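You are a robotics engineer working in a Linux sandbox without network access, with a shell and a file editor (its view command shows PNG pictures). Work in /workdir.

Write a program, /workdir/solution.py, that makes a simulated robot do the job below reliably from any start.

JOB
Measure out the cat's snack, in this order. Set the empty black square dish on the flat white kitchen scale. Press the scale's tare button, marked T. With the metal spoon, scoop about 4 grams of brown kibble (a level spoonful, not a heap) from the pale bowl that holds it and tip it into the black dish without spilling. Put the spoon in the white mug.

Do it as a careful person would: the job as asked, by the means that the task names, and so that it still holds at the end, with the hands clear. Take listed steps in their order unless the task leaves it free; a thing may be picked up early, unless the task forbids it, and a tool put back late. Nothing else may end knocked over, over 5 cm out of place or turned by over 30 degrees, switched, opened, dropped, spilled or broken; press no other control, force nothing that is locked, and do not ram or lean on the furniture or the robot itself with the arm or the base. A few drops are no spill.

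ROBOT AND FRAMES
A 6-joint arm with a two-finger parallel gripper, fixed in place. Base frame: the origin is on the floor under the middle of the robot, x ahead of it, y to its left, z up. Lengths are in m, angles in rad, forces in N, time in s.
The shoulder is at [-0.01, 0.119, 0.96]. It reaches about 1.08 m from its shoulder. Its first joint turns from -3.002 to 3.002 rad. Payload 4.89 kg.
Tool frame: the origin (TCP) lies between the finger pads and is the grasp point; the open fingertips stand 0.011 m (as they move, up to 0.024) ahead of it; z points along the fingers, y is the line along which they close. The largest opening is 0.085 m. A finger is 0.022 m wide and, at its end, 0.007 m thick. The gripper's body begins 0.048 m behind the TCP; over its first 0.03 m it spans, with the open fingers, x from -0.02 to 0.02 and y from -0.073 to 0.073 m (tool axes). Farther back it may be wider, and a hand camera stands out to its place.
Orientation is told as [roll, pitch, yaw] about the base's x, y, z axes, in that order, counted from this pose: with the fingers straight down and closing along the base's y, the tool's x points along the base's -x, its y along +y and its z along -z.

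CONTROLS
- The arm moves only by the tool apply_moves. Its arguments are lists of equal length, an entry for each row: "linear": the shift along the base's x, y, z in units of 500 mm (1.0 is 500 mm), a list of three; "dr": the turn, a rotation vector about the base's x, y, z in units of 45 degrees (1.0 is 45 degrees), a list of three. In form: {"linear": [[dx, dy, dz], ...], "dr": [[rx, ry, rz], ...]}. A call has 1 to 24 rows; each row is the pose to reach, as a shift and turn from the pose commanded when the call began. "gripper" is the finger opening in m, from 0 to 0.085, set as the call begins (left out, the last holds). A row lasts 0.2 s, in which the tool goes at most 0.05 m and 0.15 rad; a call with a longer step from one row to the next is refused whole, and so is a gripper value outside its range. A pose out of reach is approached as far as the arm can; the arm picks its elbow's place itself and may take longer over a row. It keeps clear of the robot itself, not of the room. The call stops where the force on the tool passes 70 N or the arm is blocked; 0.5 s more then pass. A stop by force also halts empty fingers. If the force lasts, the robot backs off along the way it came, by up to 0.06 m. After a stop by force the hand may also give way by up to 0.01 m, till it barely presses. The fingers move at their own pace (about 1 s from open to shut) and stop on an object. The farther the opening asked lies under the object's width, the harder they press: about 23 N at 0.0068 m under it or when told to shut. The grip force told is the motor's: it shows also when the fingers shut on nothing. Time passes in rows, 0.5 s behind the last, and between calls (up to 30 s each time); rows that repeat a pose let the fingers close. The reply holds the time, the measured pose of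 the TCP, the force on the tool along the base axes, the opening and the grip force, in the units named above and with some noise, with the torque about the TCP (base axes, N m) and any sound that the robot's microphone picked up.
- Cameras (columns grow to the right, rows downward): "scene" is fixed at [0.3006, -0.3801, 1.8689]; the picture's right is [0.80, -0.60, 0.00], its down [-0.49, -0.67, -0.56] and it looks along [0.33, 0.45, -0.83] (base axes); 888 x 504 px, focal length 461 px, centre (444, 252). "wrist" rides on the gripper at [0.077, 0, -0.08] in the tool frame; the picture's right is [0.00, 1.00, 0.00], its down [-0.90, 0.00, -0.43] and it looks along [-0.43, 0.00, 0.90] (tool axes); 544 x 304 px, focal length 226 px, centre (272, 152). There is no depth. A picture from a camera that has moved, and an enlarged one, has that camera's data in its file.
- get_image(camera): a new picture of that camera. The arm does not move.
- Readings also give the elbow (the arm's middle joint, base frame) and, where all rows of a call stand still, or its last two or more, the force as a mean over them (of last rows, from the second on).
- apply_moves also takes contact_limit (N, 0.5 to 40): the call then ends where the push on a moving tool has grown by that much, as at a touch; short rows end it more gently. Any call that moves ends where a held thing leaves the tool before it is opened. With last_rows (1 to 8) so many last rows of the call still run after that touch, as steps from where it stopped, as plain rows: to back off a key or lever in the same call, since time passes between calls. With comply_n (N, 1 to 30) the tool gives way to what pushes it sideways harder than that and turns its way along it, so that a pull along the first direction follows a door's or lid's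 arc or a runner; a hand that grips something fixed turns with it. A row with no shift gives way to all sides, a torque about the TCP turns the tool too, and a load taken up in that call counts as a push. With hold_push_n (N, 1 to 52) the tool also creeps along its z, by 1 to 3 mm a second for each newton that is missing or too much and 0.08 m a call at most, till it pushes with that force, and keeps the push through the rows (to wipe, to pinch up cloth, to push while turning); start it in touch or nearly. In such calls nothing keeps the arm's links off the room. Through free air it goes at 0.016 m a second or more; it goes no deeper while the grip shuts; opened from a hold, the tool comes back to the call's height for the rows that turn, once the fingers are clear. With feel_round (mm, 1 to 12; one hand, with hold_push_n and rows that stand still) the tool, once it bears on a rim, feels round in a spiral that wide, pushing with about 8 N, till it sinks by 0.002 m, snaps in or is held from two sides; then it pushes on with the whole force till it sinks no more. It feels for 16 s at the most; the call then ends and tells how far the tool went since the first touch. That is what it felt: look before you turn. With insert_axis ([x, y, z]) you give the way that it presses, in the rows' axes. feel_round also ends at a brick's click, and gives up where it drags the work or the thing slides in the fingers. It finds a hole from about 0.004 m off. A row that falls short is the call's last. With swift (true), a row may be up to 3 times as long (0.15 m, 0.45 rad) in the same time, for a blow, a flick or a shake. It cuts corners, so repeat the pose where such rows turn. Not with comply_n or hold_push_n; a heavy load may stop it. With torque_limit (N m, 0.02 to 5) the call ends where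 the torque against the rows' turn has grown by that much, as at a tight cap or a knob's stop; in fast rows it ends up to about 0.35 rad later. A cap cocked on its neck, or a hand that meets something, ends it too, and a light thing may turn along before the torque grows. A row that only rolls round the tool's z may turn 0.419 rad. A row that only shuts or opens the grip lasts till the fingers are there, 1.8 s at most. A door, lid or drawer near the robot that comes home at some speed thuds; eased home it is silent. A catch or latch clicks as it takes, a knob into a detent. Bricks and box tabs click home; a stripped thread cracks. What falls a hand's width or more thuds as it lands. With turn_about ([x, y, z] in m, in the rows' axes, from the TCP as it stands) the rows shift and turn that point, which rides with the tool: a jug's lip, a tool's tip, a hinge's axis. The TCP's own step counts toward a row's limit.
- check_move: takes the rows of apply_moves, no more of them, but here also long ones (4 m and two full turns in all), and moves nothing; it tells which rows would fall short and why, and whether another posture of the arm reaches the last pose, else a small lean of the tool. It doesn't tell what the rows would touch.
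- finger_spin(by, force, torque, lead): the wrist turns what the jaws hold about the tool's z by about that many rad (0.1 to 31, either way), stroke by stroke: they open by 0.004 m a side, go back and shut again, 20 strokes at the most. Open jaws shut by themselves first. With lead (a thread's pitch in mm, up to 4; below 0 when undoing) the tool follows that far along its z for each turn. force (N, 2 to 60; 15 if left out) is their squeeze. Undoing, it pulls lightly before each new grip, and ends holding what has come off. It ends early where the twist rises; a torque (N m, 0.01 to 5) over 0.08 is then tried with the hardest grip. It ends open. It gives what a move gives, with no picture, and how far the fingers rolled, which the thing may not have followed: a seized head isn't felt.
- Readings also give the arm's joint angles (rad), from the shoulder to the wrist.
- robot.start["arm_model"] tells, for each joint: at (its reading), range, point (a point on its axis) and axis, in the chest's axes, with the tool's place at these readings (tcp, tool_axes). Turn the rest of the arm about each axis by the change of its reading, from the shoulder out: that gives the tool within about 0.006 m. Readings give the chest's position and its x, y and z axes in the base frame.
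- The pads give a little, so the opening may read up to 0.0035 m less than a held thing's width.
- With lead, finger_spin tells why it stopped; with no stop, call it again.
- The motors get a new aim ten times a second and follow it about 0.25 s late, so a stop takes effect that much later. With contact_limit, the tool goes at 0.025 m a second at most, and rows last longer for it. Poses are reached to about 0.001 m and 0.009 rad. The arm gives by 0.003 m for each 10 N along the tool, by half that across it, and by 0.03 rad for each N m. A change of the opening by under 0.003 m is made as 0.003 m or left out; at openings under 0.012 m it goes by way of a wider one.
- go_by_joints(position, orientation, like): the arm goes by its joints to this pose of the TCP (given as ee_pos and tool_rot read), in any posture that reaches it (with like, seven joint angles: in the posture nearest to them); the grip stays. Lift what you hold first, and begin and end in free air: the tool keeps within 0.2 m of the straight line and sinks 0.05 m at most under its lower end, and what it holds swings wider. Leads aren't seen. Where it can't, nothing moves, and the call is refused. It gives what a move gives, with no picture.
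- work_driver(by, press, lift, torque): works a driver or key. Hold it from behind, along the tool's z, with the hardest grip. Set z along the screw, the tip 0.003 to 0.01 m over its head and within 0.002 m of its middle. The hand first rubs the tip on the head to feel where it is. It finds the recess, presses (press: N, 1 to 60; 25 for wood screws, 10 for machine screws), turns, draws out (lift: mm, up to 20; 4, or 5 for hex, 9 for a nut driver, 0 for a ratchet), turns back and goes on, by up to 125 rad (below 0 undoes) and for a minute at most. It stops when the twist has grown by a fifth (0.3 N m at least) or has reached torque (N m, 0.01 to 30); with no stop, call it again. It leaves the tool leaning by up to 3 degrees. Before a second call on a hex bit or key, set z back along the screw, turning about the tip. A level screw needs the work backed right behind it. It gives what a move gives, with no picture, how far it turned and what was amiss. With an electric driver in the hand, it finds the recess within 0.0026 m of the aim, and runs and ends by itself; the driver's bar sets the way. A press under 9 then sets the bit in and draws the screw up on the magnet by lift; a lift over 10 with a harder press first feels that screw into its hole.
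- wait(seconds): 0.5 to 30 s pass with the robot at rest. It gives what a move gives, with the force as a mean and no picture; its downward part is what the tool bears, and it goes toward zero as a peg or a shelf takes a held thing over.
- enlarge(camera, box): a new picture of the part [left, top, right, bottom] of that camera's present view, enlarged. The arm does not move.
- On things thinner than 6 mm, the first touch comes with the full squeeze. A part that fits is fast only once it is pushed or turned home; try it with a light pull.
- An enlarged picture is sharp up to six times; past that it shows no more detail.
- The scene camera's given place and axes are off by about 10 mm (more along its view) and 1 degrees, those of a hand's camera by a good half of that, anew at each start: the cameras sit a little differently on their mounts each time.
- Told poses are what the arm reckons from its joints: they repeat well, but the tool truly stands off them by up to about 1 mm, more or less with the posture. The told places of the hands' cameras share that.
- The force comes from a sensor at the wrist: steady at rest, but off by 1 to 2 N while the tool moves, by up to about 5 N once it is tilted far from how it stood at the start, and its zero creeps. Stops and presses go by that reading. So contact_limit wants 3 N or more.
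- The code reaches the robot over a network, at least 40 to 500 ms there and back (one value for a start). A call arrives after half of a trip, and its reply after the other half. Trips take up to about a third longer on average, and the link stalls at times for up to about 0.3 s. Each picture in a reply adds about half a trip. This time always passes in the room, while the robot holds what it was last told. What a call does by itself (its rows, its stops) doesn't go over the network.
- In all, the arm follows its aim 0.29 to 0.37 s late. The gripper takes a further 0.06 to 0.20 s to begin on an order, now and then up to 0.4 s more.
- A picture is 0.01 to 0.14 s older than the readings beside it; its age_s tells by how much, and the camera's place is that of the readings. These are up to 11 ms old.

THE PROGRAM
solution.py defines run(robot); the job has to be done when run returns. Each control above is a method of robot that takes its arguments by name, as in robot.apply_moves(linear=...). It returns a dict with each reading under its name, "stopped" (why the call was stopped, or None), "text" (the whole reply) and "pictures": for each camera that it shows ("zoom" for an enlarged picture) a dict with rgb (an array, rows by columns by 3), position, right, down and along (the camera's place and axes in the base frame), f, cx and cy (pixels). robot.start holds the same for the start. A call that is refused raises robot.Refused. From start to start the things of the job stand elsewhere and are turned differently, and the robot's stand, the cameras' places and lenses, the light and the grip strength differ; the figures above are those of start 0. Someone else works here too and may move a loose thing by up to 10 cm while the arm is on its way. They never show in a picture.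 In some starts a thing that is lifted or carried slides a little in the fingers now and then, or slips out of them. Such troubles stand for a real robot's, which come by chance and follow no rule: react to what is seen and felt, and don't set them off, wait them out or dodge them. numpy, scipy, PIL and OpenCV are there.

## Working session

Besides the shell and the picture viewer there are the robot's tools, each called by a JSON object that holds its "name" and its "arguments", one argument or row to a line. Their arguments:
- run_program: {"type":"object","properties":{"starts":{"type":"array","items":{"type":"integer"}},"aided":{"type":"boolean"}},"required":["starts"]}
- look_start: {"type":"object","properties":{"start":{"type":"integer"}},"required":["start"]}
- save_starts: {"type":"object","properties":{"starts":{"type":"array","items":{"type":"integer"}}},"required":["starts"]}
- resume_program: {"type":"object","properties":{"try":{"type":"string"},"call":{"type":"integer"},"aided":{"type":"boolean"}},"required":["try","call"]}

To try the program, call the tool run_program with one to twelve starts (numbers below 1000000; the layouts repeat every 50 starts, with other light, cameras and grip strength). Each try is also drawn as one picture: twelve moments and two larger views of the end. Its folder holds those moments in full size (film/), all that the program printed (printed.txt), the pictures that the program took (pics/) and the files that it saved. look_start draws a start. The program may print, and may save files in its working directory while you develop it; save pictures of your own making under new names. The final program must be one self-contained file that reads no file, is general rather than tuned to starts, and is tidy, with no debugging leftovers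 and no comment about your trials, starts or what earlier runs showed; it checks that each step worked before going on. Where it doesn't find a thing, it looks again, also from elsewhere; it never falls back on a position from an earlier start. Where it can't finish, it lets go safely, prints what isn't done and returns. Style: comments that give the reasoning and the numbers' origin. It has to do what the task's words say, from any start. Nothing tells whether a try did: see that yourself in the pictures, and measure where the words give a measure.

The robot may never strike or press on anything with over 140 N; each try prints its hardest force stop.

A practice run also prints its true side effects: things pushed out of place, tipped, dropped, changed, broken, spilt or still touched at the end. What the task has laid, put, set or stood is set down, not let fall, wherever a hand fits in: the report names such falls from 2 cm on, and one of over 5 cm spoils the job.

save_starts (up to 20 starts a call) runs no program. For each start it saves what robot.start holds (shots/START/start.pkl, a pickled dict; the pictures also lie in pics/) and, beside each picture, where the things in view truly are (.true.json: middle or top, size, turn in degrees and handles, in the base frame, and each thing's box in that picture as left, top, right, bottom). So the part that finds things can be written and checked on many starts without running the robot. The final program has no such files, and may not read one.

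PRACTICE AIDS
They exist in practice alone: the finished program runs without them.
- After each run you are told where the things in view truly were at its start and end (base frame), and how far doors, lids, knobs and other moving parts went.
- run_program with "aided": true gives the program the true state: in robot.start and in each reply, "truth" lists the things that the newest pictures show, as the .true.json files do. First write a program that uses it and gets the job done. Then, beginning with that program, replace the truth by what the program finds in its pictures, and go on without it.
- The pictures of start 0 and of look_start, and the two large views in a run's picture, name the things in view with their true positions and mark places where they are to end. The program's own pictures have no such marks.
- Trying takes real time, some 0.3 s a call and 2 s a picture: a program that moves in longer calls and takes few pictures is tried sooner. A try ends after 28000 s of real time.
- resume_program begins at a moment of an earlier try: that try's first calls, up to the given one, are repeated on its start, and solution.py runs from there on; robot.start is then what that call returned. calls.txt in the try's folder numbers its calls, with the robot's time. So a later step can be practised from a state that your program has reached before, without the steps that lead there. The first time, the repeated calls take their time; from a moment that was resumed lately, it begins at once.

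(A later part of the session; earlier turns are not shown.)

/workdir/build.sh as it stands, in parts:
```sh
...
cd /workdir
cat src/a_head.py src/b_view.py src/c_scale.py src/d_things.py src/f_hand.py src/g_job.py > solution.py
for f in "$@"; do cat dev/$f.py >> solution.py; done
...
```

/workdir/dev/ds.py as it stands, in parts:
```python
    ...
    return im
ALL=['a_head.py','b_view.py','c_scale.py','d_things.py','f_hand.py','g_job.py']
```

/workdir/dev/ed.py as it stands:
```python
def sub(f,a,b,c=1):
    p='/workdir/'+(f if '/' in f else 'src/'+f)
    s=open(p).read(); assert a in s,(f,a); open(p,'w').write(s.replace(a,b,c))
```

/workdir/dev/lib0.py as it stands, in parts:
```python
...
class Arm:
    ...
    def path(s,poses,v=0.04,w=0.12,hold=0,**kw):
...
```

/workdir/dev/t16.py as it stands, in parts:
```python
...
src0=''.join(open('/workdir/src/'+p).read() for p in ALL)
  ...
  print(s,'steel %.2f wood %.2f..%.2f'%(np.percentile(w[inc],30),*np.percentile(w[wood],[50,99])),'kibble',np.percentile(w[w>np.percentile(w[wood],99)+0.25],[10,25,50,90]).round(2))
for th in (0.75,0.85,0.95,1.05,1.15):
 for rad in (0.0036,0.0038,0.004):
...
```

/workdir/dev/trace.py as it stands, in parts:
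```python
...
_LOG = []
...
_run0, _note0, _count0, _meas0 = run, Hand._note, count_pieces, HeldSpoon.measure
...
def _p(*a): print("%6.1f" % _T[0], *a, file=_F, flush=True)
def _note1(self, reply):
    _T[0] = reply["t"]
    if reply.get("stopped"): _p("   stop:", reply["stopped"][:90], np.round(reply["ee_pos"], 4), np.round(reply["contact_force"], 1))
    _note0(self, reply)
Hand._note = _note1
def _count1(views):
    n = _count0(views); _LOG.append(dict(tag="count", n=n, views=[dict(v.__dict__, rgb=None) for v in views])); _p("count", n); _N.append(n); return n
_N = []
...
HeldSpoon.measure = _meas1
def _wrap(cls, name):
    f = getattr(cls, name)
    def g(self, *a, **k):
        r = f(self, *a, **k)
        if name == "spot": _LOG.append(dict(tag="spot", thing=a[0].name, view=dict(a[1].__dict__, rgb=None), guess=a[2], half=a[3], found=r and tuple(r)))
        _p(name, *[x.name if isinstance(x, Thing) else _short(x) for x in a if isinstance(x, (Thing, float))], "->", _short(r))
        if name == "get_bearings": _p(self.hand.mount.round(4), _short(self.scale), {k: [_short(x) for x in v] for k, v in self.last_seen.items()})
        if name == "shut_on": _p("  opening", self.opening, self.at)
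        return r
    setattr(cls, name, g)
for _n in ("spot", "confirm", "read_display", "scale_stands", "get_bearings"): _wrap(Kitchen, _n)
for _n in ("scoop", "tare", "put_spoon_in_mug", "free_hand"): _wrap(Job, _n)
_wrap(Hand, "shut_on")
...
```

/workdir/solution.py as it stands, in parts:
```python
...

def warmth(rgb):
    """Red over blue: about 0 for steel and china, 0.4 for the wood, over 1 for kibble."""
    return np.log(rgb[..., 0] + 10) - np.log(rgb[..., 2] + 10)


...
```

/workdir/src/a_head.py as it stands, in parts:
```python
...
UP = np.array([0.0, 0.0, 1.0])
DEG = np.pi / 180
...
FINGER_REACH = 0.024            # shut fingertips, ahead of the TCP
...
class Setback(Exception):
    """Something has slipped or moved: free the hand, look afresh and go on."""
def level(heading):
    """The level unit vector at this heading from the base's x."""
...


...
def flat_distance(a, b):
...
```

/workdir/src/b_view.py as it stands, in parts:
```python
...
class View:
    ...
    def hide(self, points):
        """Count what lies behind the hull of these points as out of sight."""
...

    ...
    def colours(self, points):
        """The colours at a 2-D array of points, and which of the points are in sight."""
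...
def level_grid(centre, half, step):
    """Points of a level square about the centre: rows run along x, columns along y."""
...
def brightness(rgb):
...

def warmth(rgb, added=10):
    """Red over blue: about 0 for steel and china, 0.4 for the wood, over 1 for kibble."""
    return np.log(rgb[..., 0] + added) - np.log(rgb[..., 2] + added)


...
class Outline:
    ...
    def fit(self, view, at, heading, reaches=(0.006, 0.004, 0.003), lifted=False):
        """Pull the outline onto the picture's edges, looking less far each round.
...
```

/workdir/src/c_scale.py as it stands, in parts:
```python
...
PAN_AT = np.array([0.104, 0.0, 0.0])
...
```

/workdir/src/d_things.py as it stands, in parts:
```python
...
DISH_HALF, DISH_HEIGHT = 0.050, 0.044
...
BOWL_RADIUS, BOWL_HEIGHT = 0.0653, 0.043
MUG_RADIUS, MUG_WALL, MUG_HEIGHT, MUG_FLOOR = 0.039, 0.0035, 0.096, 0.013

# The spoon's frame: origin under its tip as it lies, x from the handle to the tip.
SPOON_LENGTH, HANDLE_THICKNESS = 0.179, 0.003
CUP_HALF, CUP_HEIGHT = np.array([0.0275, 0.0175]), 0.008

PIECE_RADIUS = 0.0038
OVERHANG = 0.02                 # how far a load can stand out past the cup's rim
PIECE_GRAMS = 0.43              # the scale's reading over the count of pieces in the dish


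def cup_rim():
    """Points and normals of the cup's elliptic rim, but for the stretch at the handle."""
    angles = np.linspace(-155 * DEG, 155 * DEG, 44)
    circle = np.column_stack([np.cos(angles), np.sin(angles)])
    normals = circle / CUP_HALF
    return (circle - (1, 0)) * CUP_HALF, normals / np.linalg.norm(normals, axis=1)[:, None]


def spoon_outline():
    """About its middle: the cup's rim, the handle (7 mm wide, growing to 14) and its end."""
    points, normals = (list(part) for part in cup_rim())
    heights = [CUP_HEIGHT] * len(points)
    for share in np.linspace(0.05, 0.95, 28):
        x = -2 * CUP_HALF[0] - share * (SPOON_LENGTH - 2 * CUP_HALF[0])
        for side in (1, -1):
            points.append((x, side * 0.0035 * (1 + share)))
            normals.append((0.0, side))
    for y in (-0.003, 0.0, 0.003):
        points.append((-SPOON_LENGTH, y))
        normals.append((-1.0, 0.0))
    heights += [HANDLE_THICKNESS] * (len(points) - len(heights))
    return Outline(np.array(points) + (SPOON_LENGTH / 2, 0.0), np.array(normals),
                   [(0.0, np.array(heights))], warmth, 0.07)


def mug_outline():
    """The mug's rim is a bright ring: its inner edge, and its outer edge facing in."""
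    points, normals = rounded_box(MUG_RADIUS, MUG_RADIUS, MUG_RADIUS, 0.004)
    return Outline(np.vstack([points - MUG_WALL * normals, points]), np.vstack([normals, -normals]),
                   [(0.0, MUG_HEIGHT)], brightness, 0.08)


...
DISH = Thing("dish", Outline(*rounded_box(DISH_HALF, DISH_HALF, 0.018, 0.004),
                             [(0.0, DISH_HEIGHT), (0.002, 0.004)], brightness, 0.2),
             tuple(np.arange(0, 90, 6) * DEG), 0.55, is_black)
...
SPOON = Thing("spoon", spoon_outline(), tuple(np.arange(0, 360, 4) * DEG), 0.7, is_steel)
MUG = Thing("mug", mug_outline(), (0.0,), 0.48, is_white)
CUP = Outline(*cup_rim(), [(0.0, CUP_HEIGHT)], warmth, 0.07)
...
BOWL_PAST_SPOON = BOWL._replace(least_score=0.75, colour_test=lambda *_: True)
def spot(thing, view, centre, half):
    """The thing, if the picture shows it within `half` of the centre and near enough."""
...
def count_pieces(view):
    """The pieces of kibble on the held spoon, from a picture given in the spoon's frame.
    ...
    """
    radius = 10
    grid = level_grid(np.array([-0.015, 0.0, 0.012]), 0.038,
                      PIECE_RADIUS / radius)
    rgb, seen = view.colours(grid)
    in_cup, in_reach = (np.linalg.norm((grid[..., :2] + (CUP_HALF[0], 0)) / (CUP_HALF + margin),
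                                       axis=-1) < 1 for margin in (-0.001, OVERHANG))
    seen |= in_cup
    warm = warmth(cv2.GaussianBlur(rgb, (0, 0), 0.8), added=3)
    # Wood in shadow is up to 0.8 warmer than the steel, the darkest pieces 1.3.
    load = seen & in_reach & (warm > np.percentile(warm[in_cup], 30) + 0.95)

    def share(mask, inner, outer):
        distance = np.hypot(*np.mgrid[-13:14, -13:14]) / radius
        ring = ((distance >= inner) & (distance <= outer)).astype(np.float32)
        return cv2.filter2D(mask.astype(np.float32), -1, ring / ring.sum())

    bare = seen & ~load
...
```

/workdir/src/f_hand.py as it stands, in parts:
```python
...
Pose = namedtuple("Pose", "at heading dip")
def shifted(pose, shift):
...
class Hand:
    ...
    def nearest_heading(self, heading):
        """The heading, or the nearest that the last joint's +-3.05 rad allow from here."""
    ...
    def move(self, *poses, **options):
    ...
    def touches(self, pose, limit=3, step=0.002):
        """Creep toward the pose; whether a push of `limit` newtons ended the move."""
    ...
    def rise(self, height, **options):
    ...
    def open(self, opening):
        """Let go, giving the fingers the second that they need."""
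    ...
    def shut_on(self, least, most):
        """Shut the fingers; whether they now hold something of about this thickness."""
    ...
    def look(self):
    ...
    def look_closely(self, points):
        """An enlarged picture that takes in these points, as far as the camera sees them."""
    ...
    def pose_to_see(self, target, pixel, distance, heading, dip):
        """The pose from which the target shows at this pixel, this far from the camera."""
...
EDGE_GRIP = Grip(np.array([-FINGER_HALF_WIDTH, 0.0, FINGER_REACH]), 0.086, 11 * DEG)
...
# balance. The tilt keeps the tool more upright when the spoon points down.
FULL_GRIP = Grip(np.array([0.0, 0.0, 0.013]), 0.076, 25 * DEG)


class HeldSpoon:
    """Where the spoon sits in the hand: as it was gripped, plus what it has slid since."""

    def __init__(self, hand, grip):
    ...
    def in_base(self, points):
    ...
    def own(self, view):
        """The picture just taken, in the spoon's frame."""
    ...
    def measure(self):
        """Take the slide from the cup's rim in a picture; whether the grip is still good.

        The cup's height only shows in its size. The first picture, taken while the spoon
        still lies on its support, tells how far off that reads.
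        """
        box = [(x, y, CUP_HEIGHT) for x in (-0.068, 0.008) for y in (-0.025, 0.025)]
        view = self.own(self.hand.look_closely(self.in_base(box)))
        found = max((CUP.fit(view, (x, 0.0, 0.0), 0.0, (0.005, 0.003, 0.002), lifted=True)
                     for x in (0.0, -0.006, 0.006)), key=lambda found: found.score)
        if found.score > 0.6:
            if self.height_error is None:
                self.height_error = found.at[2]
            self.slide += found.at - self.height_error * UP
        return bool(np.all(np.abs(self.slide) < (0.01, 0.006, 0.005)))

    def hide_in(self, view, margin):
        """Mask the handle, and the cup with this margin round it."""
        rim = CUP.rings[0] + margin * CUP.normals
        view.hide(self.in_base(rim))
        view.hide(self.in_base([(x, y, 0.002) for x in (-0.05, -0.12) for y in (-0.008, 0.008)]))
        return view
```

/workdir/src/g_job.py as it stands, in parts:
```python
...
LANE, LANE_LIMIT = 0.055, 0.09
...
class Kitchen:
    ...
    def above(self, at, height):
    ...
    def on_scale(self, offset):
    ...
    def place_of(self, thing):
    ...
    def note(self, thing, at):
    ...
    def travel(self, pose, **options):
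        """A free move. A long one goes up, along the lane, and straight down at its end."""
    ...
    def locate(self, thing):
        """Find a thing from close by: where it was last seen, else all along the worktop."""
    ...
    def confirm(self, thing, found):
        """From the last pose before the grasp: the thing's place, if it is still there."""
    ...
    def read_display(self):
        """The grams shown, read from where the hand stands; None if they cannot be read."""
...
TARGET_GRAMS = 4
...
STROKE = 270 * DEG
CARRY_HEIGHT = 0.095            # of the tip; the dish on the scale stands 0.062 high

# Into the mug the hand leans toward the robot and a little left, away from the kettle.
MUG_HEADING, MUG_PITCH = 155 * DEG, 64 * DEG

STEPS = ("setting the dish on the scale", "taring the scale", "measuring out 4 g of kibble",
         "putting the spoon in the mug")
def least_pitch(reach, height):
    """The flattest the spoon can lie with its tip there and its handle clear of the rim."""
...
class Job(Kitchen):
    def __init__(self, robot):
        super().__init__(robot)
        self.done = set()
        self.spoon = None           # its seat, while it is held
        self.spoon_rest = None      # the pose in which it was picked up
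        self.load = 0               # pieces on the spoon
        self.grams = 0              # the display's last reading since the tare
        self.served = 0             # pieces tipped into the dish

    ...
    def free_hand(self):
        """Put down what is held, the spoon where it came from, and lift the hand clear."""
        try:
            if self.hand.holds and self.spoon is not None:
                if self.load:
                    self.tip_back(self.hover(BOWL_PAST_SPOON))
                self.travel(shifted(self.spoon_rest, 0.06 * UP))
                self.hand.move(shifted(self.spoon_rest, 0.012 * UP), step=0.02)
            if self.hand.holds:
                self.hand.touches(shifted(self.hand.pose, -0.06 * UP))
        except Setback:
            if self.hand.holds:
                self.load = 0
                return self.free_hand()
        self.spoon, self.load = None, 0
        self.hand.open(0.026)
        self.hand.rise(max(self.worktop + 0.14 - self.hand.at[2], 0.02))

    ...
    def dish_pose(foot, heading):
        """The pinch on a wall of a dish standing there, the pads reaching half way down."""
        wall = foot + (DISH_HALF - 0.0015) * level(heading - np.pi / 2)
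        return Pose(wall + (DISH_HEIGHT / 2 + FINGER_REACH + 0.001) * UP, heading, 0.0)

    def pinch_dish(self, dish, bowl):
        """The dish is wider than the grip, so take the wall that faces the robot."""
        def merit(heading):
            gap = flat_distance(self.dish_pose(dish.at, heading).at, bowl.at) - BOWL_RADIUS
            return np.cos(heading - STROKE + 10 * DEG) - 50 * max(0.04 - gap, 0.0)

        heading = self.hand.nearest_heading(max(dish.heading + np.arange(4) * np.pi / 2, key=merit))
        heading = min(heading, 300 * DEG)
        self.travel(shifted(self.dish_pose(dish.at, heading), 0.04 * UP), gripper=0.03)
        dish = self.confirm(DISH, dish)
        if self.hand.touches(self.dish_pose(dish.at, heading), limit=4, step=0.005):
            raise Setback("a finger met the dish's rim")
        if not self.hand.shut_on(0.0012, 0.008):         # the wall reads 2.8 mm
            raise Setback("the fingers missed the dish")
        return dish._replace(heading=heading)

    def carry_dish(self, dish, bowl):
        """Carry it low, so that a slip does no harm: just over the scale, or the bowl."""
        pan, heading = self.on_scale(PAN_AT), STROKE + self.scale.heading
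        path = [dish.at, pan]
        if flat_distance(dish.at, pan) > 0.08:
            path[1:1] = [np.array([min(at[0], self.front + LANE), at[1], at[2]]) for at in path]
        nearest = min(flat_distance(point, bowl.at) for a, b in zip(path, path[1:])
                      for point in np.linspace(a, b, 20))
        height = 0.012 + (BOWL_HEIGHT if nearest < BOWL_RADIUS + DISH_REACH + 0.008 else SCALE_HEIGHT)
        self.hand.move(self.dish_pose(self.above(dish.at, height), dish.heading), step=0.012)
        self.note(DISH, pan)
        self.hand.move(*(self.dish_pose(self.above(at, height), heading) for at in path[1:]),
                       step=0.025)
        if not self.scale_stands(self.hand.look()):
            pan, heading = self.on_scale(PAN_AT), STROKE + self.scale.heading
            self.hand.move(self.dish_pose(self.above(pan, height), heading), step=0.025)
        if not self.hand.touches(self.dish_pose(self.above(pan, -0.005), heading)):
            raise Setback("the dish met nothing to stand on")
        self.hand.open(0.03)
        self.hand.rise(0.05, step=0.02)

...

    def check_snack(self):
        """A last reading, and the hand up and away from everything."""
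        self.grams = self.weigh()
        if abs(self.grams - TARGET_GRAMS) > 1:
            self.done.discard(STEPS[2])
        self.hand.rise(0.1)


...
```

View /workdir/view/a.png

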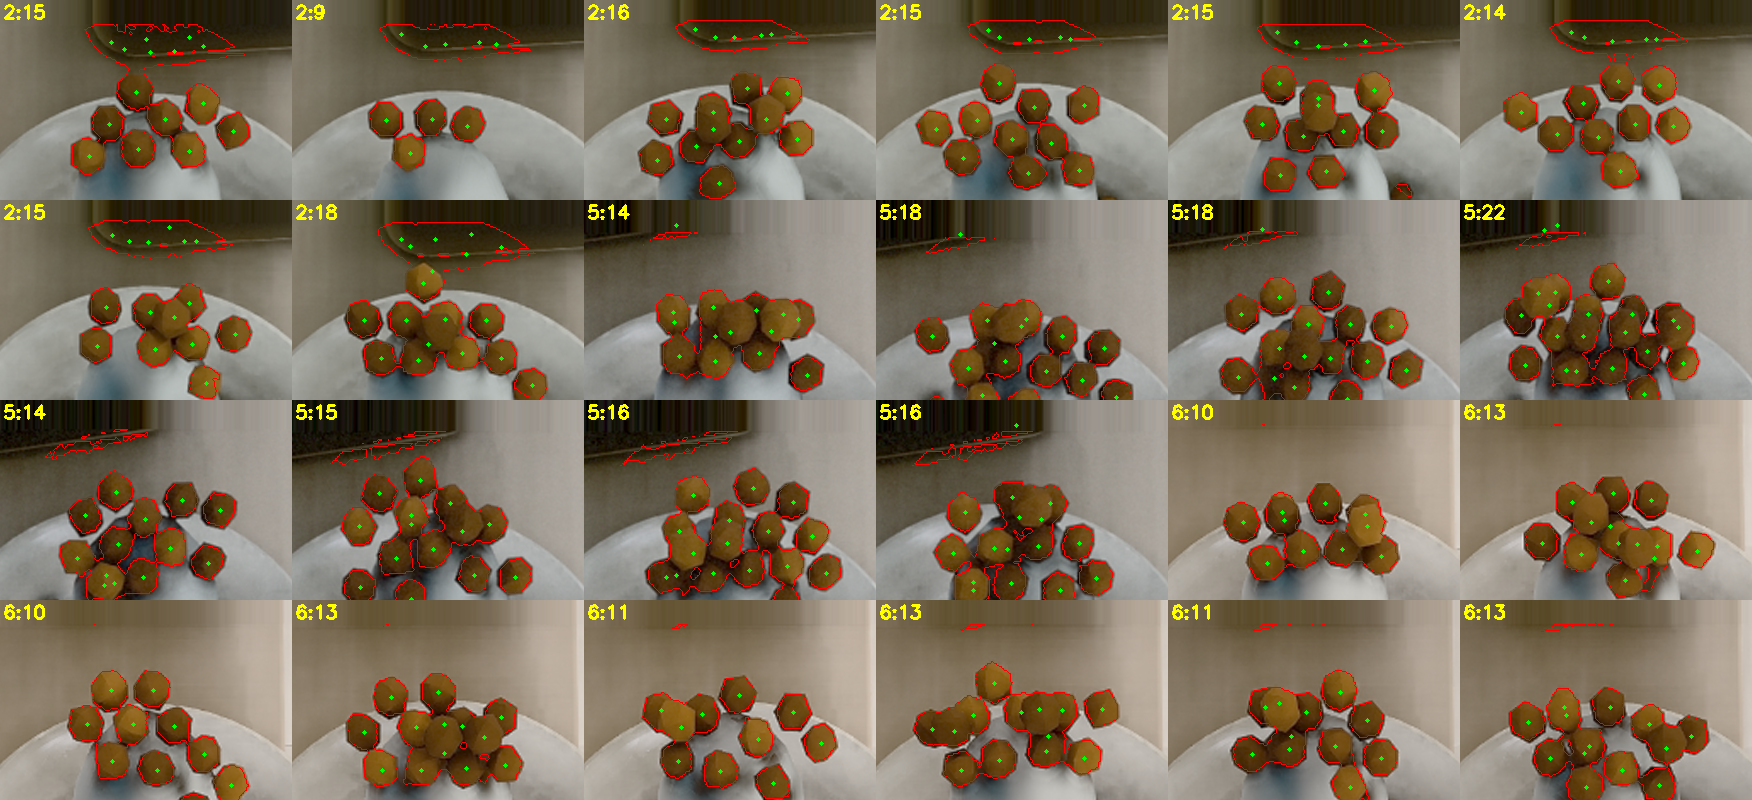

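```bash
cd /workdir && python - <<'E'
import sys; sys.path.insert(0,'dev')
from ed import sub
sub('d_things.py','OVERHANG = 0.02  ','OVERHANG = 0.016 ')
s=open('dev/t16.py').read()
s=s[:s.index('for th in')]+'''for ad,th in ((3,1.0),(3,1.2),(6,0.8),(6,0.9),(6,1.0),(10,0.65),(10,0.75),(10,0.85)):
 for rad in (0.0038,0.004):
  for gain in (0.12,0.18):
    src=src0.replace('30) + 0.95','30) + %g'%th).replace('added=3','added=%d'%ad).replace('PIECE_RADIUS / radius','%g / radius'%rad).replace('gain > 0.15','gain > %g'%gain)
    H={}; exec(compile(src,'s','exec'),H)
    d=np.array([H['count_pieces'](v)-n for v,n in V]); small=np.array([n<=12 for v,n in V])
    print(ad,th,rad,gain,'all %.2f±%.2f'%(d.mean(),d.std()),'small %.2f±%.2f'%(d[small].mean(),d[small].std()),d[small].min(),d[small].max())
'''
open('dev/t16.py','w').write(s)
E
cd dev; python t16.py | tail -32
```

```text
3 1.0 0.0038 0.12 all 0.25±1.37 small 0.50±1.40 -2 3
3 1.0 0.0038 0.18 all -0.07±1.19 small 0.30±1.27 -2 3
3 1.0 0.004 0.12 all -0.53±1.34 small -0.35±1.42 -3 4
3 1.0 0.004 0.18 all -0.97±1.21 small -0.55±1.20 -3 3
3 1.2 0.0038 0.12 all -0.40±0.97 small -0.20±0.87 -2 1
3 1.2 0.0038 0.18 all -0.78±0.82 small -0.55±0.86 -2 1
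3 1.2 0.004 0.12 all -1.07±0.96 small -0.80±0.81 -3 0
3 1.2 0.004 0.18 all -1.32±1.03 small -0.80±0.81 -3 0
6 0.8 0.0038 0.12 all 0.55±1.47 small 0.95±1.53 -1 4
6 0.8 0.0038 0.18 all 0.05±1.26 small 0.45±1.28 -1 3
6 0.8 0.004 0.12 all 0.00±1.61 small 0.30±1.58 -2 4
6 0.8 0.004 0.18 all -0.55±1.38 small 0.05±1.47 -2 4
6 0.9 0.0038 0.12 all -0.12±1.14 small -0.05±1.07 -2 2
6 0.9 0.0038 0.18 all -0.55±0.89 small -0.35±0.85 -2 1
6 0.9 0.004 0.12 all -0.82±1.12 small -0.65±0.96 -3 1
6 0.9 0.004 0.18 all -1.10±1.02 small -0.70±0.90 -3 1
6 1.0 0.0038 0.12 all -0.60±0.94 small -0.35±0.85 -2 1
6 1.0 0.0038 0.18 all -0.90±0.89 small -0.55±0.80 -2 1
6 1.0 0.004 0.12 all -1.30±1.03 small -0.75±0.83 -3 0
6 1.0 0.004 0.18 all -1.50±1.12 small -0.80±0.81 -3 0
10 0.65 0.0038 0.12 all 0.70±1.62 small 1.25±1.67 -1 4
10 0.65 0.0038 0.18 all 0.15±1.37 small 0.65±1.31 -1 3
10 0.65 0.004 0.12 all 0.03±1.65 small 0.65±1.71 -2 5
10 0.65 0.004 0.18 all -0.42±1.41 small 0.35±1.39 -2 3
10 0.75 0.0038 0.12 all -0.30±1.00 small -0.10±0.94 -2 2
10 0.75 0.0038 0.18 all -0.70±0.87 small -0.40±0.80 -2 1
10 0.75 0.004 0.12 all -0.95±1.05 small -0.65±0.96 -3 1
10 0.75 0.004 0.18 all -1.15±1.01 small -0.70±0.90 -3 1
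10 0.85 0.0038 0.12 all -0.70±1.08 small -0.25±0.99 -2 2
10 0.85 0.0038 0.18 all -1.05±0.95 small -0.55±0.80 -2 1
10 0.85 0.004 0.12 all -1.60±1.16 small -0.95±0.74 -3 0
10 0.85 0.004 0.18 all -1.75±1.22 small -0.95±0.74 -3 0
```

```bash
cd /workdir && python - <<'E'
import sys; sys.path.insert(0,'dev')
from ed import sub
sub('b_view.py','''def warmth(rgb, added=10):''','def warmth(rgb):')
sub('b_view.py','''np.log(rgb[..., 0] + added) - np.log(rgb[..., 2] + added)''','np.log(rgb[..., 0] + 10) - np.log(rgb[..., 2] + 10)')
sub('d_things.py','''0.8), added=3)
    # Wood in shadow is up to 0.8 warmer than the steel, the darkest pieces 1.3.''','''0.8))
    # Wood in shadow is up to 0.6 warmer than the steel, the darkest pieces 1.0.''')
sub('d_things.py','30) + 0.95','30) + 0.78')
sub('d_things.py','gain > 0.15','gain > 0.14')
sub('f_hand.py','''25 * DEG)


class HeldSpoon''','''25 * DEG)
# Held farther back, it stands on the mug's floor with the fingers still above the rim.
LONG_GRIP = FULL_GRIP._replace(length=0.108)


class HeldSpoon''')
s=open('src/f_hand.py').read()
a=s.index('        found = max((CUP.fit('); b=s.index('    def hide_in')
s=s[:a]+'''        # It mostly slides back and down, or sags at the cup.
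        found = max((CUP.fit(view, (x, 0.0, z), 0.0, (0.005, 0.003, 0.002), lifted=True)
                     for x in (0.0, -0.006, -0.012, 0.006) for z in (0.0, -0.012)),
                    key=lambda found: found.score)
        if found.score < 0.5:
            return False
        if self.height_error is None:
            self.height_error = found.at[2]
        self.slide += found.at - self.height_error * UP
        return bool(np.all(np.abs(self.slide) < (0.008, 0.006, 0.004)))

'''+s[b:]
open('src/f_hand.py','w').write(s)

s=open('src/g_job.py').read()
a=s.index('    # The spoon\n'); b=s.index('    def check_snack')
s=s[:a]+'''    # The spoon

    def pick_up_spoon(self):
        found, seat = self.locate(SPOON), HeldSpoon(self.hand, EDGE_GRIP)
        self.travel(Pose(self.above(found.at, 0.14), np.pi, 0.0), gripper=0.024)
        # Where the wrist's stop leaves the fingers a few degrees off, they square the
        # spoon up as they shut.
        heading = self.hand.nearest_heading(found.heading)

        def tip_of(spoon):
            pinch = spoon.at + (SPOON_LENGTH / 2 - EDGE_GRIP.length) * level(spoon.heading)
            return pinch + EDGE_GRIP.length * level(heading) + CUP_HEIGHT * UP

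        self.travel(seat.pose(tip_of(found) + 0.025 * UP, heading, 0.0))
        self.spoon_rest = tip_of(self.confirm(SPOON, found)), heading
        pose = seat.pose(*self.spoon_rest, 0.0)
        # The handle is only 3 mm thick, so the fingertips have to rest on the worktop.
        self.hand.move(shifted(pose, 0.007 * UP), step=0.01)
        if not self.hand.touches(shifted(pose, -0.006 * UP)) or self.hand.at[2] > pose.at[2] + 0.0025:
            raise Setback("the fingers did not reach the worktop beside the spoon")
        self.shut_on_spoon(seat)

    def shut_on_spoon(self, seat):
        if not self.hand.shut_on(0.005, 0.013):          # the handle is 9 to 10 mm wide there
            raise Setback("the fingers missed the spoon")
        self.spoon = seat
        seat.measure()
        self.hand.rise(0.025, step=0.008)

    def spoon_pose(self, vessel, reach, height, pitch, aside=0.0, heading=STROKE):
        """The tip `reach` past a vessel's middle, `height` over the worktop."""
        tip = self.above(vessel, height) + reach * level(heading) + aside * level(heading + np.pi / 2)
        return self.spoon.pose(tip, heading, pitch)

    def spoon_path(self, vessel, *points, **options):
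        """Take the tip through these (reach, height, pitch) points."""
        self.hand.move(*(self.spoon_pose(vessel, *point) for point in points), **options)

    def hover(self, thing):
        """Bring the spoon over the bowl or dish, and find that again past it."""
        step, pitch = (0.025, CARRY_PITCH) if self.load else (0.035, 0.0)
        for height in (CARRY_HEIGHT, CARRY_HEIGHT + 0.06, CARRY_HEIGHT):
            guess = self.place_of(thing)
            self.travel(self.spoon_pose(guess, 0.02, height, pitch), step=step)
            view = self.spoon.hide_in(self.hand.look(), OVERHANG if self.load else 0.002)
            found = self.spot(thing, view, guess, 0.13)
            if found is not None:
                self.note(thing, found.at)
                if height == CARRY_HEIGHT and flat_distance(found.at, guess) < 0.012:
                    return found.at
        raise Setback(f"the {thing.name} is not where it was")

    def hover_in_grip(self, grip):
        """Hover over the bowl with the spoon sitting well in this grip."""
        for _ in range(4):
            bowl = self.hover(BOWL_PAST_SPOON)
            if self.spoon.measure() and self.spoon.grip is grip:
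                return bowl
            self.regrip(bowl, grip)
        raise Setback("the spoon does not stay put in the fingers")

    def regrip(self, bowl, grip):
        """Lay the spoon across the bowl's rim, where there is room under its handle."""
        def across(height):
            return self.spoon_pose(bowl, BOWL_RADIUS + CUP_HALF[0] - 0.003,
                                   BOWL_HEIGHT + CUP_HEIGHT + height, 0.0)

        self.hand.move(across(0.025), across(0.008), step=0.025)
        if not self.hand.touches(across(-0.008)):
            raise Setback("the spoon did not come to rest on the bowl")
        tip = self.spoon.in_base(CUP_HEIGHT * UP)
        self.spoon, seat = None, HeldSpoon(self.hand, grip)
        self.hand.open(0.02)
        self.hand.move(seat.pose(tip, STROKE, 0.0), step=0.008, turn=0.08)
        self.shut_on_spoon(seat)

    def scoop(self, bowl, start):
        """Push the pieces ahead of `start` to the bowl's wall, lift them, and count them.

        The kibble lies one piece deep and only rolls ahead of the spoon in the open, so
        the tip follows the bowl's floor (7 mm up) and wall at about 3 mm, while the spoon
        flattens as fast as the rim behind it allows. Much faster, it flings pieces.
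        """
        floor, steep = 0.0105, 55 * DEG
        self.spoon_path(bowl, (start, 0.065, 30 * DEG), (start - 0.002, 0.022, steep), step=0.025)
        self.spoon_path(bowl, (start, floor, steep), step=0.004)
        along = [(reach, floor, steep + (least_pitch(reach, floor) - steep) * share ** 1.5)
                 for share in (0.25, 0.5, 0.75, 1.0) for reach in [start + (0.04 - start) * share]]
        upward = [(reach, height, least_pitch(reach, height)) for reach, height in
                  ((0.0455, 0.0135), (0.0505, 0.0165), (0.0545, 0.024), (0.056, 0.034))]
        self.spoon_path(bowl, *along, *upward, (0.046, 0.048, 3 * DEG),
                        (0.038, 0.088, CARRY_PITCH), step=0.007, turn=0.08)
        box = [(x, y, CUP_HEIGHT) for x in (-0.055, 0.02) for y in (-0.035, 0.035)]
        view = self.hand.look_closely(self.spoon.in_base(box))
        # From here the load shows against the bowl's wall; the kibble below must not count.
        view.hide([self.above(bowl, 0.011) + 0.05 * level(angle) for angle in np.arange(0, 6.3, 0.3)])
        return count_pieces(self.spoon.own(view))

    def tip_back(self, bowl):
        """Return the load to the bowl, from so low that nothing bounces out."""
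        self.spoon_path(bowl, (0.033, 0.065, 0.0), (0.033, 0.042, 11 * DEG), (0.026, 0.032, 30 * DEG),
                        (0.02, 0.032, 48 * DEG), (0.02, 0.07, 20 * DEG), step=0.015)
        self.load = 0

    def fill_spoon(self, wanted):
        """Scoop until the spoon holds about this many pieces; a wrong load goes back."""
        # The later the stroke starts, the fewer pieces it gathers, give or take two.
        start = 0.012 + 0.003 * (TARGET_GRAMS / PIECE_GRAMS - wanted)
        # A short load can be topped up and an excess cannot be taken back, so with each
        # miss the shortfall allowed grows faster than the excess.
        for short, excess in ((1.5, 0.5),) * 3 + ((2.5, 0.8),) * 3 + ((5.0, 1.0),) * 4 + ((9.0, 2.0),) * 4:
            bowl = self.hover_in_grip(FULL_GRIP)
            self.load = 1
            count = self.scoop(bowl, float(np.clip(start, -0.005, 0.038)))
            if count and -short < count - wanted < excess:
                self.load = count
                return True
            self.tip_back(bowl)
            start += 0.0015 * (count - wanted)
        return False

    def tip_into_dish(self):
        """Tip the load off as low as the dish's wall allows, and read the display."""
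        dish = self.hover(DISH)
        if flat_distance(dish, self.on_scale(PAN_AT)) > 0.02:
            raise Setback("the dish is no longer on the pan")
        self.spoon.measure()
        self.served, self.load = self.served + self.load, 0
        self.spoon_path(dish, (0.008, 0.08, 6 * DEG), (0.006, 0.067, 15 * DEG), (0.004, 0.05, 32 * DEG),
                        (0.004, 0.048, 50 * DEG), step=0.008, turn=0.08, hold=2)
        self.spoon_path(dish, (0.006, 0.08, 35 * DEG), (0.02, CARRY_HEIGHT, 0.0, -0.03),
                        step=0.025, hold=3)
        self.grams = self.read_display()
        if self.grams is None:
            raise Setback("the display cannot be read past the spoon")

    def measure_out(self):
        """One spoonful should do; more is only added if the display says it is short."""
        for _ in range(4):
            if self.grams >= TARGET_GRAMS:
                break
            # The display rounds to whole grams; within that, go by the pieces counted.
            there = np.clip(self.served * PIECE_GRAMS, self.grams - 0.4, self.grams + 0.4)
            if not self.fill_spoon((TARGET_GRAMS - there) / PIECE_GRAMS):
                break
            self.tip_into_dish()
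        if abs(self.grams - TARGET_GRAMS) <= 1:
            self.done.add(STEPS[2])

    # The mug

    @staticmethod
    def mug_mouth(view, mug):
        """The brightness across the mug's mouth, counted from that of its rim."""
        grid = level_grid(MUG_HEIGHT * UP, MUG_RADIUS, 0.001)
        radius = np.linalg.norm(grid[..., :2], axis=-1)
        shade = cv2.GaussianBlur(brightness(view.colours(mug + grid)[0]), (0, 0), 1.5)
        return (shade - np.percentile(shade[radius < MUG_RADIUS], 90))[radius < MUG_RADIUS - 0.007]

    def bring_spoon_to_mug(self):
        """Stop before and beside the mug, where the camera sees its rim past the spoon."""
        guess = self.place_of(MUG)
        lane = self.above((self.front + LANE - 0.06, guess[1] + 0.08), 0.0)
        for _ in range(3):
            self.hover_in_grip(LONG_GRIP)
            self.travel(self.spoon_pose(lane, 0.0, CARRY_HEIGHT, 0.0, heading=MUG_HEADING), step=0.035)
            if self.spoon.measure():
                break
        else:
            raise Setback("the spoon does not stay put in the fingers")
        beside = self.hand.pose_to_see(guess + MUG_HEIGHT * UP, (170, 90), 0.2, MUG_HEADING, 20 * DEG)
        self.hand.move(self.spoon_pose(lane, 0.0, MUG_HEIGHT + 0.03, 25 * DEG, heading=MUG_HEADING),
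                       beside, step=0.03)
        view = self.spoon.hide_in(self.hand.look(), 0.002)
        found = self.spot(MUG, view, guess, 0.02)
        if found is None or flat_distance(found.at, guess) > 0.008:
            raise Setback("the mug is not where it was")
        return found.at, view

    def put_spoon_in_mug(self):
        """Stand the spoon on the mug's floor, its handle near the far rim, and let it lean."""
        mug, before = self.bring_spoon_to_mug()
        beside = self.hand.pose

        # With the tip 12 mm toward the robot, the handle passes the far rim by 15 mm.
        def entry(height):
            return self.spoon_pose(mug, 0.012, height, MUG_PITCH, heading=MUG_HEADING)

        self.hand.move(entry(MUG_HEIGHT + 0.02), step=0.025)
        if self.hand.touches(entry(MUG_FLOOR + 0.003), limit=4, step=0.005):
            if self.hand.at[2] > entry(MUG_FLOOR + 0.012).at[2]:
                self.hand.move(entry(MUG_HEIGHT + 0.02), beside, step=0.02)
                raise Setback("the spoon met the mug on its way in")
        self.spoon = None
        self.hand.open(0.02)
        self.hand.move(shifted(self.hand.pose, -0.06 * self.hand.aim_axes[:, 2]), step=0.01)
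        self.hand.move(beside, step=0.03)
        # The handle crosses a tenth or more of the mouth.
        change = self.mug_mouth(self.hand.look(), mug) - self.mug_mouth(before, mug)
        if np.mean(np.abs(change) > 0.2) < 0.05:
            raise Setback("the spoon does not show in the mug")
        self.done.add(STEPS[3])

'''+s[b:]
s=s.replace('''CARRY_HEIGHT = 0.095            # of the tip; the dish on the scale stands 0.062 high
''','''# Of the tip: the fingers hang 0.023 lower, and the dish on the scale stands 0.062 high.
CARRY_HEIGHT = 0.1
# A load slides off forward at a pitch of 12 degrees, and backward at 20.
CARRY_PITCH = -4 * DEG
''')
assert 'CARRY_PITCH = ' in s
s=s.replace('155 * DEG, 64 * DEG','155 * DEG, 76 * DEG')
s=s.replace('''                self.travel(shifted(self.spoon_rest, 0.06 * UP))
                self.hand.move(shifted(self.spoon_rest, 0.012 * UP), step=0.02)
''','''                rest = self.spoon.pose(*self.spoon_rest, 0.0)
                self.travel(shifted(rest, (CARRY_HEIGHT - CUP_HEIGHT) * UP))
                self.hand.move(shifted(rest, 0.025 * UP), step=0.02)
''')
s=s.replace("# the pose in which it was picked up","# its tip and heading, where it was picked up")
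s=s.replace('''the pads reaching half way down."""''','''the pads reaching 0.03 down it."""''').replace("(DISH_HEIGHT / 2 + FINGER_REACH + 0.001) * UP","(DISH_HEIGHT - 0.03 + FINGER_REACH) * UP").replace("self.travel(shifted(self.dish_pose(dish.at, heading), 0.04 * UP), gripper=0.03)","self.travel(shifted(self.dish_pose(dish.at, heading), 0.045 * UP), gripper=0.026)").replace("self.hand.open(0.03)\n        self.hand.rise(0.05, step=0.02)","self.hand.open(0.026)\n        self.hand.rise(0.06, step=0.02)")
open('src/g_job.py','w').write(s)

s=open('dev/trace.py').read()
s=s.replace('''def _count1(views):
    n = _count0(views); _LOG.append(dict(tag="count", n=n, views=[dict(v.__dict__, rgb=None) for v in views]));''','''def _count1(v):
    n = _count0(v); _LOG.append(dict(tag="count", n=n, views=[dict(v.__dict__, rgb=None)]));''')
s=s.replace('def _wrap(cls','''_mouth0, _M = Job.mug_mouth, []
def _mouth1(view, mug):
    m = _mouth0(view, mug); _M.append(m); _LOG.append(dict(tag="mouth", view=dict(view.__dict__, rgb=None)))
    if len(_M) % 2 == 0: _p("mouth change", [round(float(np.mean(np.abs(m - _M[-2]) > t)), 3) for t in (0.1, 0.2, 0.3)])
    return m
Job.mug_mouth = staticmethod(_mouth1)
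def _wrap(cls''')
s=s.replace('("scoop", "tare"','("regrip", "scoop", "tare"').replace('_p("count", n); ','').replace('reply["stopped"][:90]','reply["stopped"][:90].replace("the force on the tool changed by as much as was asked; the commanded po", "touch")')
open('dev/trace.py','w').write(s)
E
grep -n "CARRY_HEIGHT = \|CARRY_PITCH = " src/g_job.py; ./build.sh trace
```

```text
181:CARRY_HEIGHT = 0.1
183:CARRY_PITCH = -4 * DEG
1367 solution.py
```

{"name": "run_program", "arguments": {
  "starts": [1,2,3,7]
}}

```text
start 1: the program ran to its end; ended at 212 s after 126 calls; force stops 0; side effects: none; picture: runs/021_start1/film.png
truly, at the start (base frame, m): feeder dish middle [0.524, -0.095, 0.932], turned 81.0 degrees; kitchen scale pan top [0.618, -0.31, 0.928], turned -90.0 degrees; kitchen scale tare button middle [0.514, -0.365, 0.929], slid to -0.0 (shut 0.0, open 0.002); dessert spoon middle [0.529, 0.37, 0.914], turned 33.0 degrees; cat bowl middle [0.593, 0.082, 0.932], turned -85.0 degrees; mug middle [0.766, 0.274, 0.96], turned -120.0 degrees; kettle lid middle [0.818, 0.118, 1.125], turned to -0.0 degrees (shut 0.0, open 82.0); frother lid middle [0.735, -0.15, 1.098], turned -110.0 degrees; kettle middle [0.802, 0.141, 1.024], turned 125.0 degrees; frothing jug middle [0.743, -0.128, 1.022], turned -110.0 degrees; milk frother start button middle [0.677, -0.129, 0.941], slid to -0.0 (shut 0.0, open 0.002); kettle base middle [0.82, 0.115, 0.921], turned 125.0 degrees; milk frother middle [0.735, -0.15, 0.939], turned -110.0 degrees
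truly, at the end (base frame, m): feeder dish middle [0.619, -0.31, 0.95], turned 90.0 degrees; kitchen scale pan top [0.618, -0.31, 0.928], turned -90.0 degrees; kitchen scale tare button middle [0.514, -0.365, 0.929], slid to -0.0 (shut 0.0, open 0.002); dessert spoon middle [0.53, 0.369, 0.914], turned 34.0 degrees; cat bowl middle [0.593, 0.082, 0.932], turned -85.0 degrees; mug middle [0.766, 0.274, 0.96], turned -120.0 degrees; small tray middle [0.785, 0.31, 0.916], turned -85.0 degrees; kettle middle [0.802, 0.141, 1.024], turned 125.0 degrees; dishwasher program dial middle [0.418, 0.522, 0.767], turned to 0.0 degrees (shut 0.0, open 240.0); kettle switch middle [0.868, 0.216, 0.948], turned to 0.0 degrees (shut 0.0, open 14.0); kettle lid middle [0.818, 0.118, 1.125], turned to -0.0 degrees (shut 0.0, open 82.0); kettle base middle [0.82, 0.115, 0.921], turned 125.0 degrees; dish brush middle [0.81, 0.61, 0.928], turned -20.0 degrees
truly, parts that move: kitchen scale tare button slides from 0 (shut) to 2 (open) mm: -0 at the start, -0 to 1.1 on the way, -0 at the end; kettle lid turns from 0 (shut) to 82 (open) degrees: -0 at the start, -0 to -0 on the way, -0 at the end; milk frother start button slides from 0 (shut) to 2 (open) mm: -0 at the start, -0 to -0 on the way, -0 at the end; kettle switch turns from 0 (shut) to 14 (open) degrees: 0 at the start, 0 to 0 on the way, 0 at the end; microwave door turns from 0 (shut) to 100 (open) degrees: 0 at the start, 0 to 0 on the way, 0 at the end; microwave power dial turns from 0 (shut) to 180 (open) degrees: 180 at the start, 180 to 180 on the way, 180 at the end; microwave timer dial turns from 0 (shut) to 300 (open) degrees: 0 at the start, 0 to 0 on the way, 0 at the end; microwave turntable turns from 0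 (shut) to 90 (open) degrees: 0 at the start, 0 to 0 on the way, 0 at the end
Looking again: the dish is not where it was.
Stopping: the arm was stopped on its way.
Not done: putting the spoon in the mug. The scale last showed 4 g.
counts [6, 8]

start 2: the program ran to its end; ended at 201 s after 109 calls; force stops 0; side effects: none; picture: runs/021_start2/film.png
truly, at the start (base frame, m): feeder dish middle [0.596, -0.134, 0.932], turned 93.0 degrees; kitchen scale pan top [0.668, -0.31, 0.928], turned -90.0 degrees; kitchen scale tare button middle [0.564, -0.365, 0.929], slid to -0.0 (shut 0.0, open 0.002); dessert spoon middle [0.659, 0.316, 0.914], turned -143.0 degrees; cat bowl middle [0.62, 0.02, 0.932], turned 2.0 degrees; mug middle [0.816, 0.274, 0.96], turned -120.0 degrees; kitchen scale middle [0.65, -0.31, 0.919], turned -90.0 degrees; microwave door middle [0.798, -0.409, 1.046], turned to 0.0 degrees (shut 0.0, open 100.0); chocolate gift box middle [0.66, -0.54, 0.942], turned -94.0 degrees; frother lid middle [0.785, -0.15, 1.098], turned -110.0 degrees; match box middle [0.87, -0.29, 1.184], turned -10.0 degrees
truly, at the end (base frame, m): feeder dish middle [0.669, -0.309, 0.95], turned 90.0 degrees; kitchen scale pan top [0.668, -0.31, 0.928], turned -90.0 degrees; kitchen scale tare button middle [0.564, -0.365, 0.929], slid to -0.0 (shut 0.0, open 0.002); dessert spoon middle [0.653, 0.324, 0.914], turned -143.0 degrees; cat bowl middle [0.62, 0.02, 0.932], turned 2.0 degrees; mug middle [0.816, 0.274, 0.96], turned -120.0 degrees; small tray middle [0.835, 0.31, 0.916], turned -85.0 degrees; kettle middle [0.852, 0.141, 1.024], turned 125.0 degrees; kettle switch middle [0.918, 0.216, 0.948], turned to 0.0 degrees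 (shut 0.0, open 14.0); kettle lid middle [0.868, 0.118, 1.125], turned to -0.0 degrees (shut 0.0, open 82.0); kettle base middle [0.87, 0.115, 0.921], turned 125.0 degrees; kitchen roll middle [1.025, 0.385, 1.025], turned -90.0 degrees
truly, parts that move: kitchen scale tare button slides from 0 (shut) to 2 (open) mm: -0 at the start, -0 to 1.2 on the way, -0 at the end; microwave door turns from 0 (shut) to 100 (open) degrees: 0 at the start, 0 to 0 on the way, 0 at the end; kettle lid turns from 0 (shut) to 82 (open) degrees: -0 at the start, -0 to -0 on the way, -0 at the end; milk frother start button slides from 0 (shut) to 2 (open) mm: -0 at the start, -0 to -0 on the way, -0 at the end; washing machine soap drawer slides from 0 (shut) to 200 (open) mm: 0 at the start, 0 to 0 on the way, 0 at the end; microwave power dial turns from 0 (shut) to 180 (open) degrees: 180 at the start, 180 to 180 on the way, 180 at the end; microwave timer dial turns from 0 (shut) to 300 (open) degrees: 0 at the start, 0 to 0 on the way, 0 at the end; microwave turntable turns from 0 (shut) to 90 (open) degrees: 0 at the start, 0 to 0 on the way, 0 at the end
Stopping: the arm was stopped on its way.
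Not done: putting the spoon in the mug. The scale last showed 4 g.
counts [9]

start 3: the program ran to its end; ended at 382 s after 221 calls; force stops 0; side effects: none; picture: runs/021_start3/film.png
truly, at the start (base frame, m): feeder dish middle [0.564, -0.173, 0.932], turned -32.0 degrees; kitchen scale pan top [0.618, -0.36, 0.928], turned -90.0 degrees; kitchen scale tare button middle [0.514, -0.415, 0.929], slid to -0.0 (shut 0.0, open 0.002); dessert spoon middle [0.567, 0.205, 0.914], turned 126.0 degrees; cat bowl middle [0.526, 0.029, 0.932], turned -101.0 degrees; mug middle [0.766, 0.224, 0.96], turned -120.0 degrees; frother lid middle [0.735, -0.2, 1.098], turned -110.0 degrees; frothing jug middle [0.743, -0.178, 1.022], turned -110.0 degrees; milk frother start button middle [0.677, -0.179, 0.941], slid to -0.0 (shut 0.0, open 0.002); kitchen scale middle [0.6, -0.36, 0.919], turned -90.0 degrees; match box middle [0.82, -0.34, 1.184], turned -10.0 degrees; milk frother middle [0.735, -0.2, 0.939], turned -110.0 degrees; microwave door middle [0.748, -0.459, 1.046], turned to 0.0 degrees (shut 0.0, open 100.0); kettle lid middle [0.818, 0.068, 1.125], turned to -0.0 degrees (shut 0.0, open 82.0)
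truly, at the end (base frame, m): feeder dish middle [0.618, -0.359, 0.95], turned 0.0 degrees; kitchen scale tare button middle [0.514, -0.415, 0.929], slid to -0.0 (shut 0.0, open 0.002); dessert spoon middle [0.557, 0.164, 0.914], turned 128.0 degrees; cat bowl middle [0.526, 0.029, 0.932], turned -101.0 degrees; mug middle [0.766, 0.224, 0.96], turned -120.0 degrees; kettle middle [0.802, 0.091, 1.024], turned 125.0 degrees; small tray middle [0.785, 0.26, 0.916], turned -85.0 degrees; kettle base middle [0.82, 0.065, 0.921], turned 125.0 degrees; kettle switch middle [0.868, 0.166, 0.948], turned to 0.0 degrees (shut 0.0, open 14.0); dishwasher start button middle [0.427, 0.224, 0.761], slid to -0.0 (shut 0.0, open 0.002); washing machine soap drawer middle [0.599, 0.011, 0.758], slid to 0.0 (shut 0.0, open 0.2); milk frother start button middle [0.677, -0.179, 0.941], slid to -0.0 (shut 0.0, open 0.002); frothing jug middle [0.743, -0.178, 1.022], turned -110.0 degrees; milk frother middle [0.735, -0.2, 0.939], turned -110.0 degrees; kitchen roll middle [0.975, 0.335, 1.025], turned -90.0 degrees; dishwasher program dial middle [0.418, 0.472, 0.767], turned to 0.0 degrees (shut 0.0, open 240.0)
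truly, parts that move: kitchen scale tare button slides from 0 (shut) to 2 (open) mm: -0 at the start, -0 to 1.6 on the way, -0 at the end; milk frother start button slides from 0 (shut) to 2 (open) mm: -0 at the start, -0 to -0 on the way, -0 at the end; microwave door turns from 0 (shut) to 100 (open) degrees: 0 at the start, 0 to 0 on the way, 0 at the end; kettle lid turns from 0 (shut) to 82 (open) degrees: -0 at the start, -0 to -0 on the way, -0 at the end; kettle switch turns from 0 (shut) to 14 (open) degrees: 0 at the start, 0 to 0 on the way, 0 at the end; washing machine soap drawer slides from 0 (shut) to 200 (open) mm: 0 at the start, 0 to 0 on the way, 0 at the end; washing machine program dial turns from 0 (shut) to 315 (open) degrees: 0 at the start, 0 to 0 on the way, 0 at the end; microwave turntable turns from 0 (shut) to 90 (open) degrees: 0 at the start, 0 to 0 on the way, 0 at the end
Looking again: the spoon does not stay put in the fingers.
Looking again: the held thing slipped out.
Looking again: the spoon is not where it was.
Stopping: the arm was stopped on its way.
Not done: putting the spoon in the mug. The scale last showed 4 g.
counts [7, 5, 9]

start 7: the program ran to its end; ended at 171 s after 101 calls; force stops 0; side effects: none; picture: runs/021_start7/film.png
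truly, at the start (base frame, m): feeder dish middle [0.592, -0.136, 0.932], turned 134.0 degrees; kitchen scale pan top [0.668, -0.31, 0.928], turned -90.0 degrees; kitchen scale tare button middle [0.564, -0.365, 0.929], slid to -0.0 (shut 0.0, open 0.002); dessert spoon middle [0.671, 0.391, 0.914], turned -37.0 degrees; cat bowl middle [0.608, 0.035, 0.932], turned -72.0 degrees; mug middle [0.816, 0.274, 0.96], turned -120.0 degrees
truly, at the end (base frame, m): feeder dish middle [0.728, 0.495, 0.938], turned -23.0 degrees; kitchen scale pan top [0.668, -0.31, 0.928], turned -90.0 degrees; dessert spoon middle [0.695, 0.424, 0.969], turned -23.0 degrees; cat bowl middle [0.608, 0.035, 0.932], turned -72.0 degrees; mug middle [0.816, 0.274, 0.96], turned -120.0 degrees; small tray middle [0.835, 0.31, 0.916], turned -85.0 degrees; dish brush middle [0.86, 0.61, 0.928], turned -20.0 degrees; kettle switch middle [0.918, 0.216, 0.948], turned to 0.0 degrees (shut 0.0, open 14.0); kettle middle [0.852, 0.141, 1.024], turned 125.0 degrees; kitchen roll middle [1.025, 0.385, 1.025], turned -90.0 degrees; kettle base middle [0.87, 0.115, 0.921], turned 125.0 degrees; kettle lid middle [0.868, 0.118, 1.125], turned to -0.0 degrees (shut 0.0, open 82.0)
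truly, parts that move: kitchen scale tare button slides from 0 (shut) to 2 (open) mm: -0 at the start, -0 to 1.5 on the way, -0 at the end; kettle lid turns from 0 (shut) to 82 (open) degrees: -0 at the start, -0 to -0 on the way, -0 at the end; milk frother start button slides from 0 (shut) to 2 (open) mm: -0 at the start, -0 to -0 on the way, -0 at the end; washing machine soap drawer slides from 0 (shut) to 200 (open) mm: 0 at the start, 0 to 0 on the way, 0 at the end; microwave door turns from 0 (shut) to 100 (open) degrees: 0 at the start, 0 to 0 on the way, 0 at the end; microwave power dial turns from 0 (shut) to 180 (open) degrees: 180 at the start, 180 to 180 on the way, 180 at the end; microwave turntable turns from 0 (shut) to 90 (open) degrees: 0 at the start, 0 to 0 on the way, 0 at the end; microwave timer dial turns from 0 (shut) to 300 (open) degrees: 0 at the start, 0 to 0 on the way, 0 at the end
Looking again: the display cannot be read past the spoon.
Stopping: the arm was stopped on its way.
Not done: measuring out 4 g of kibble; putting the spoon in the mug. The scale last showed None g.
counts [7, 9]
```

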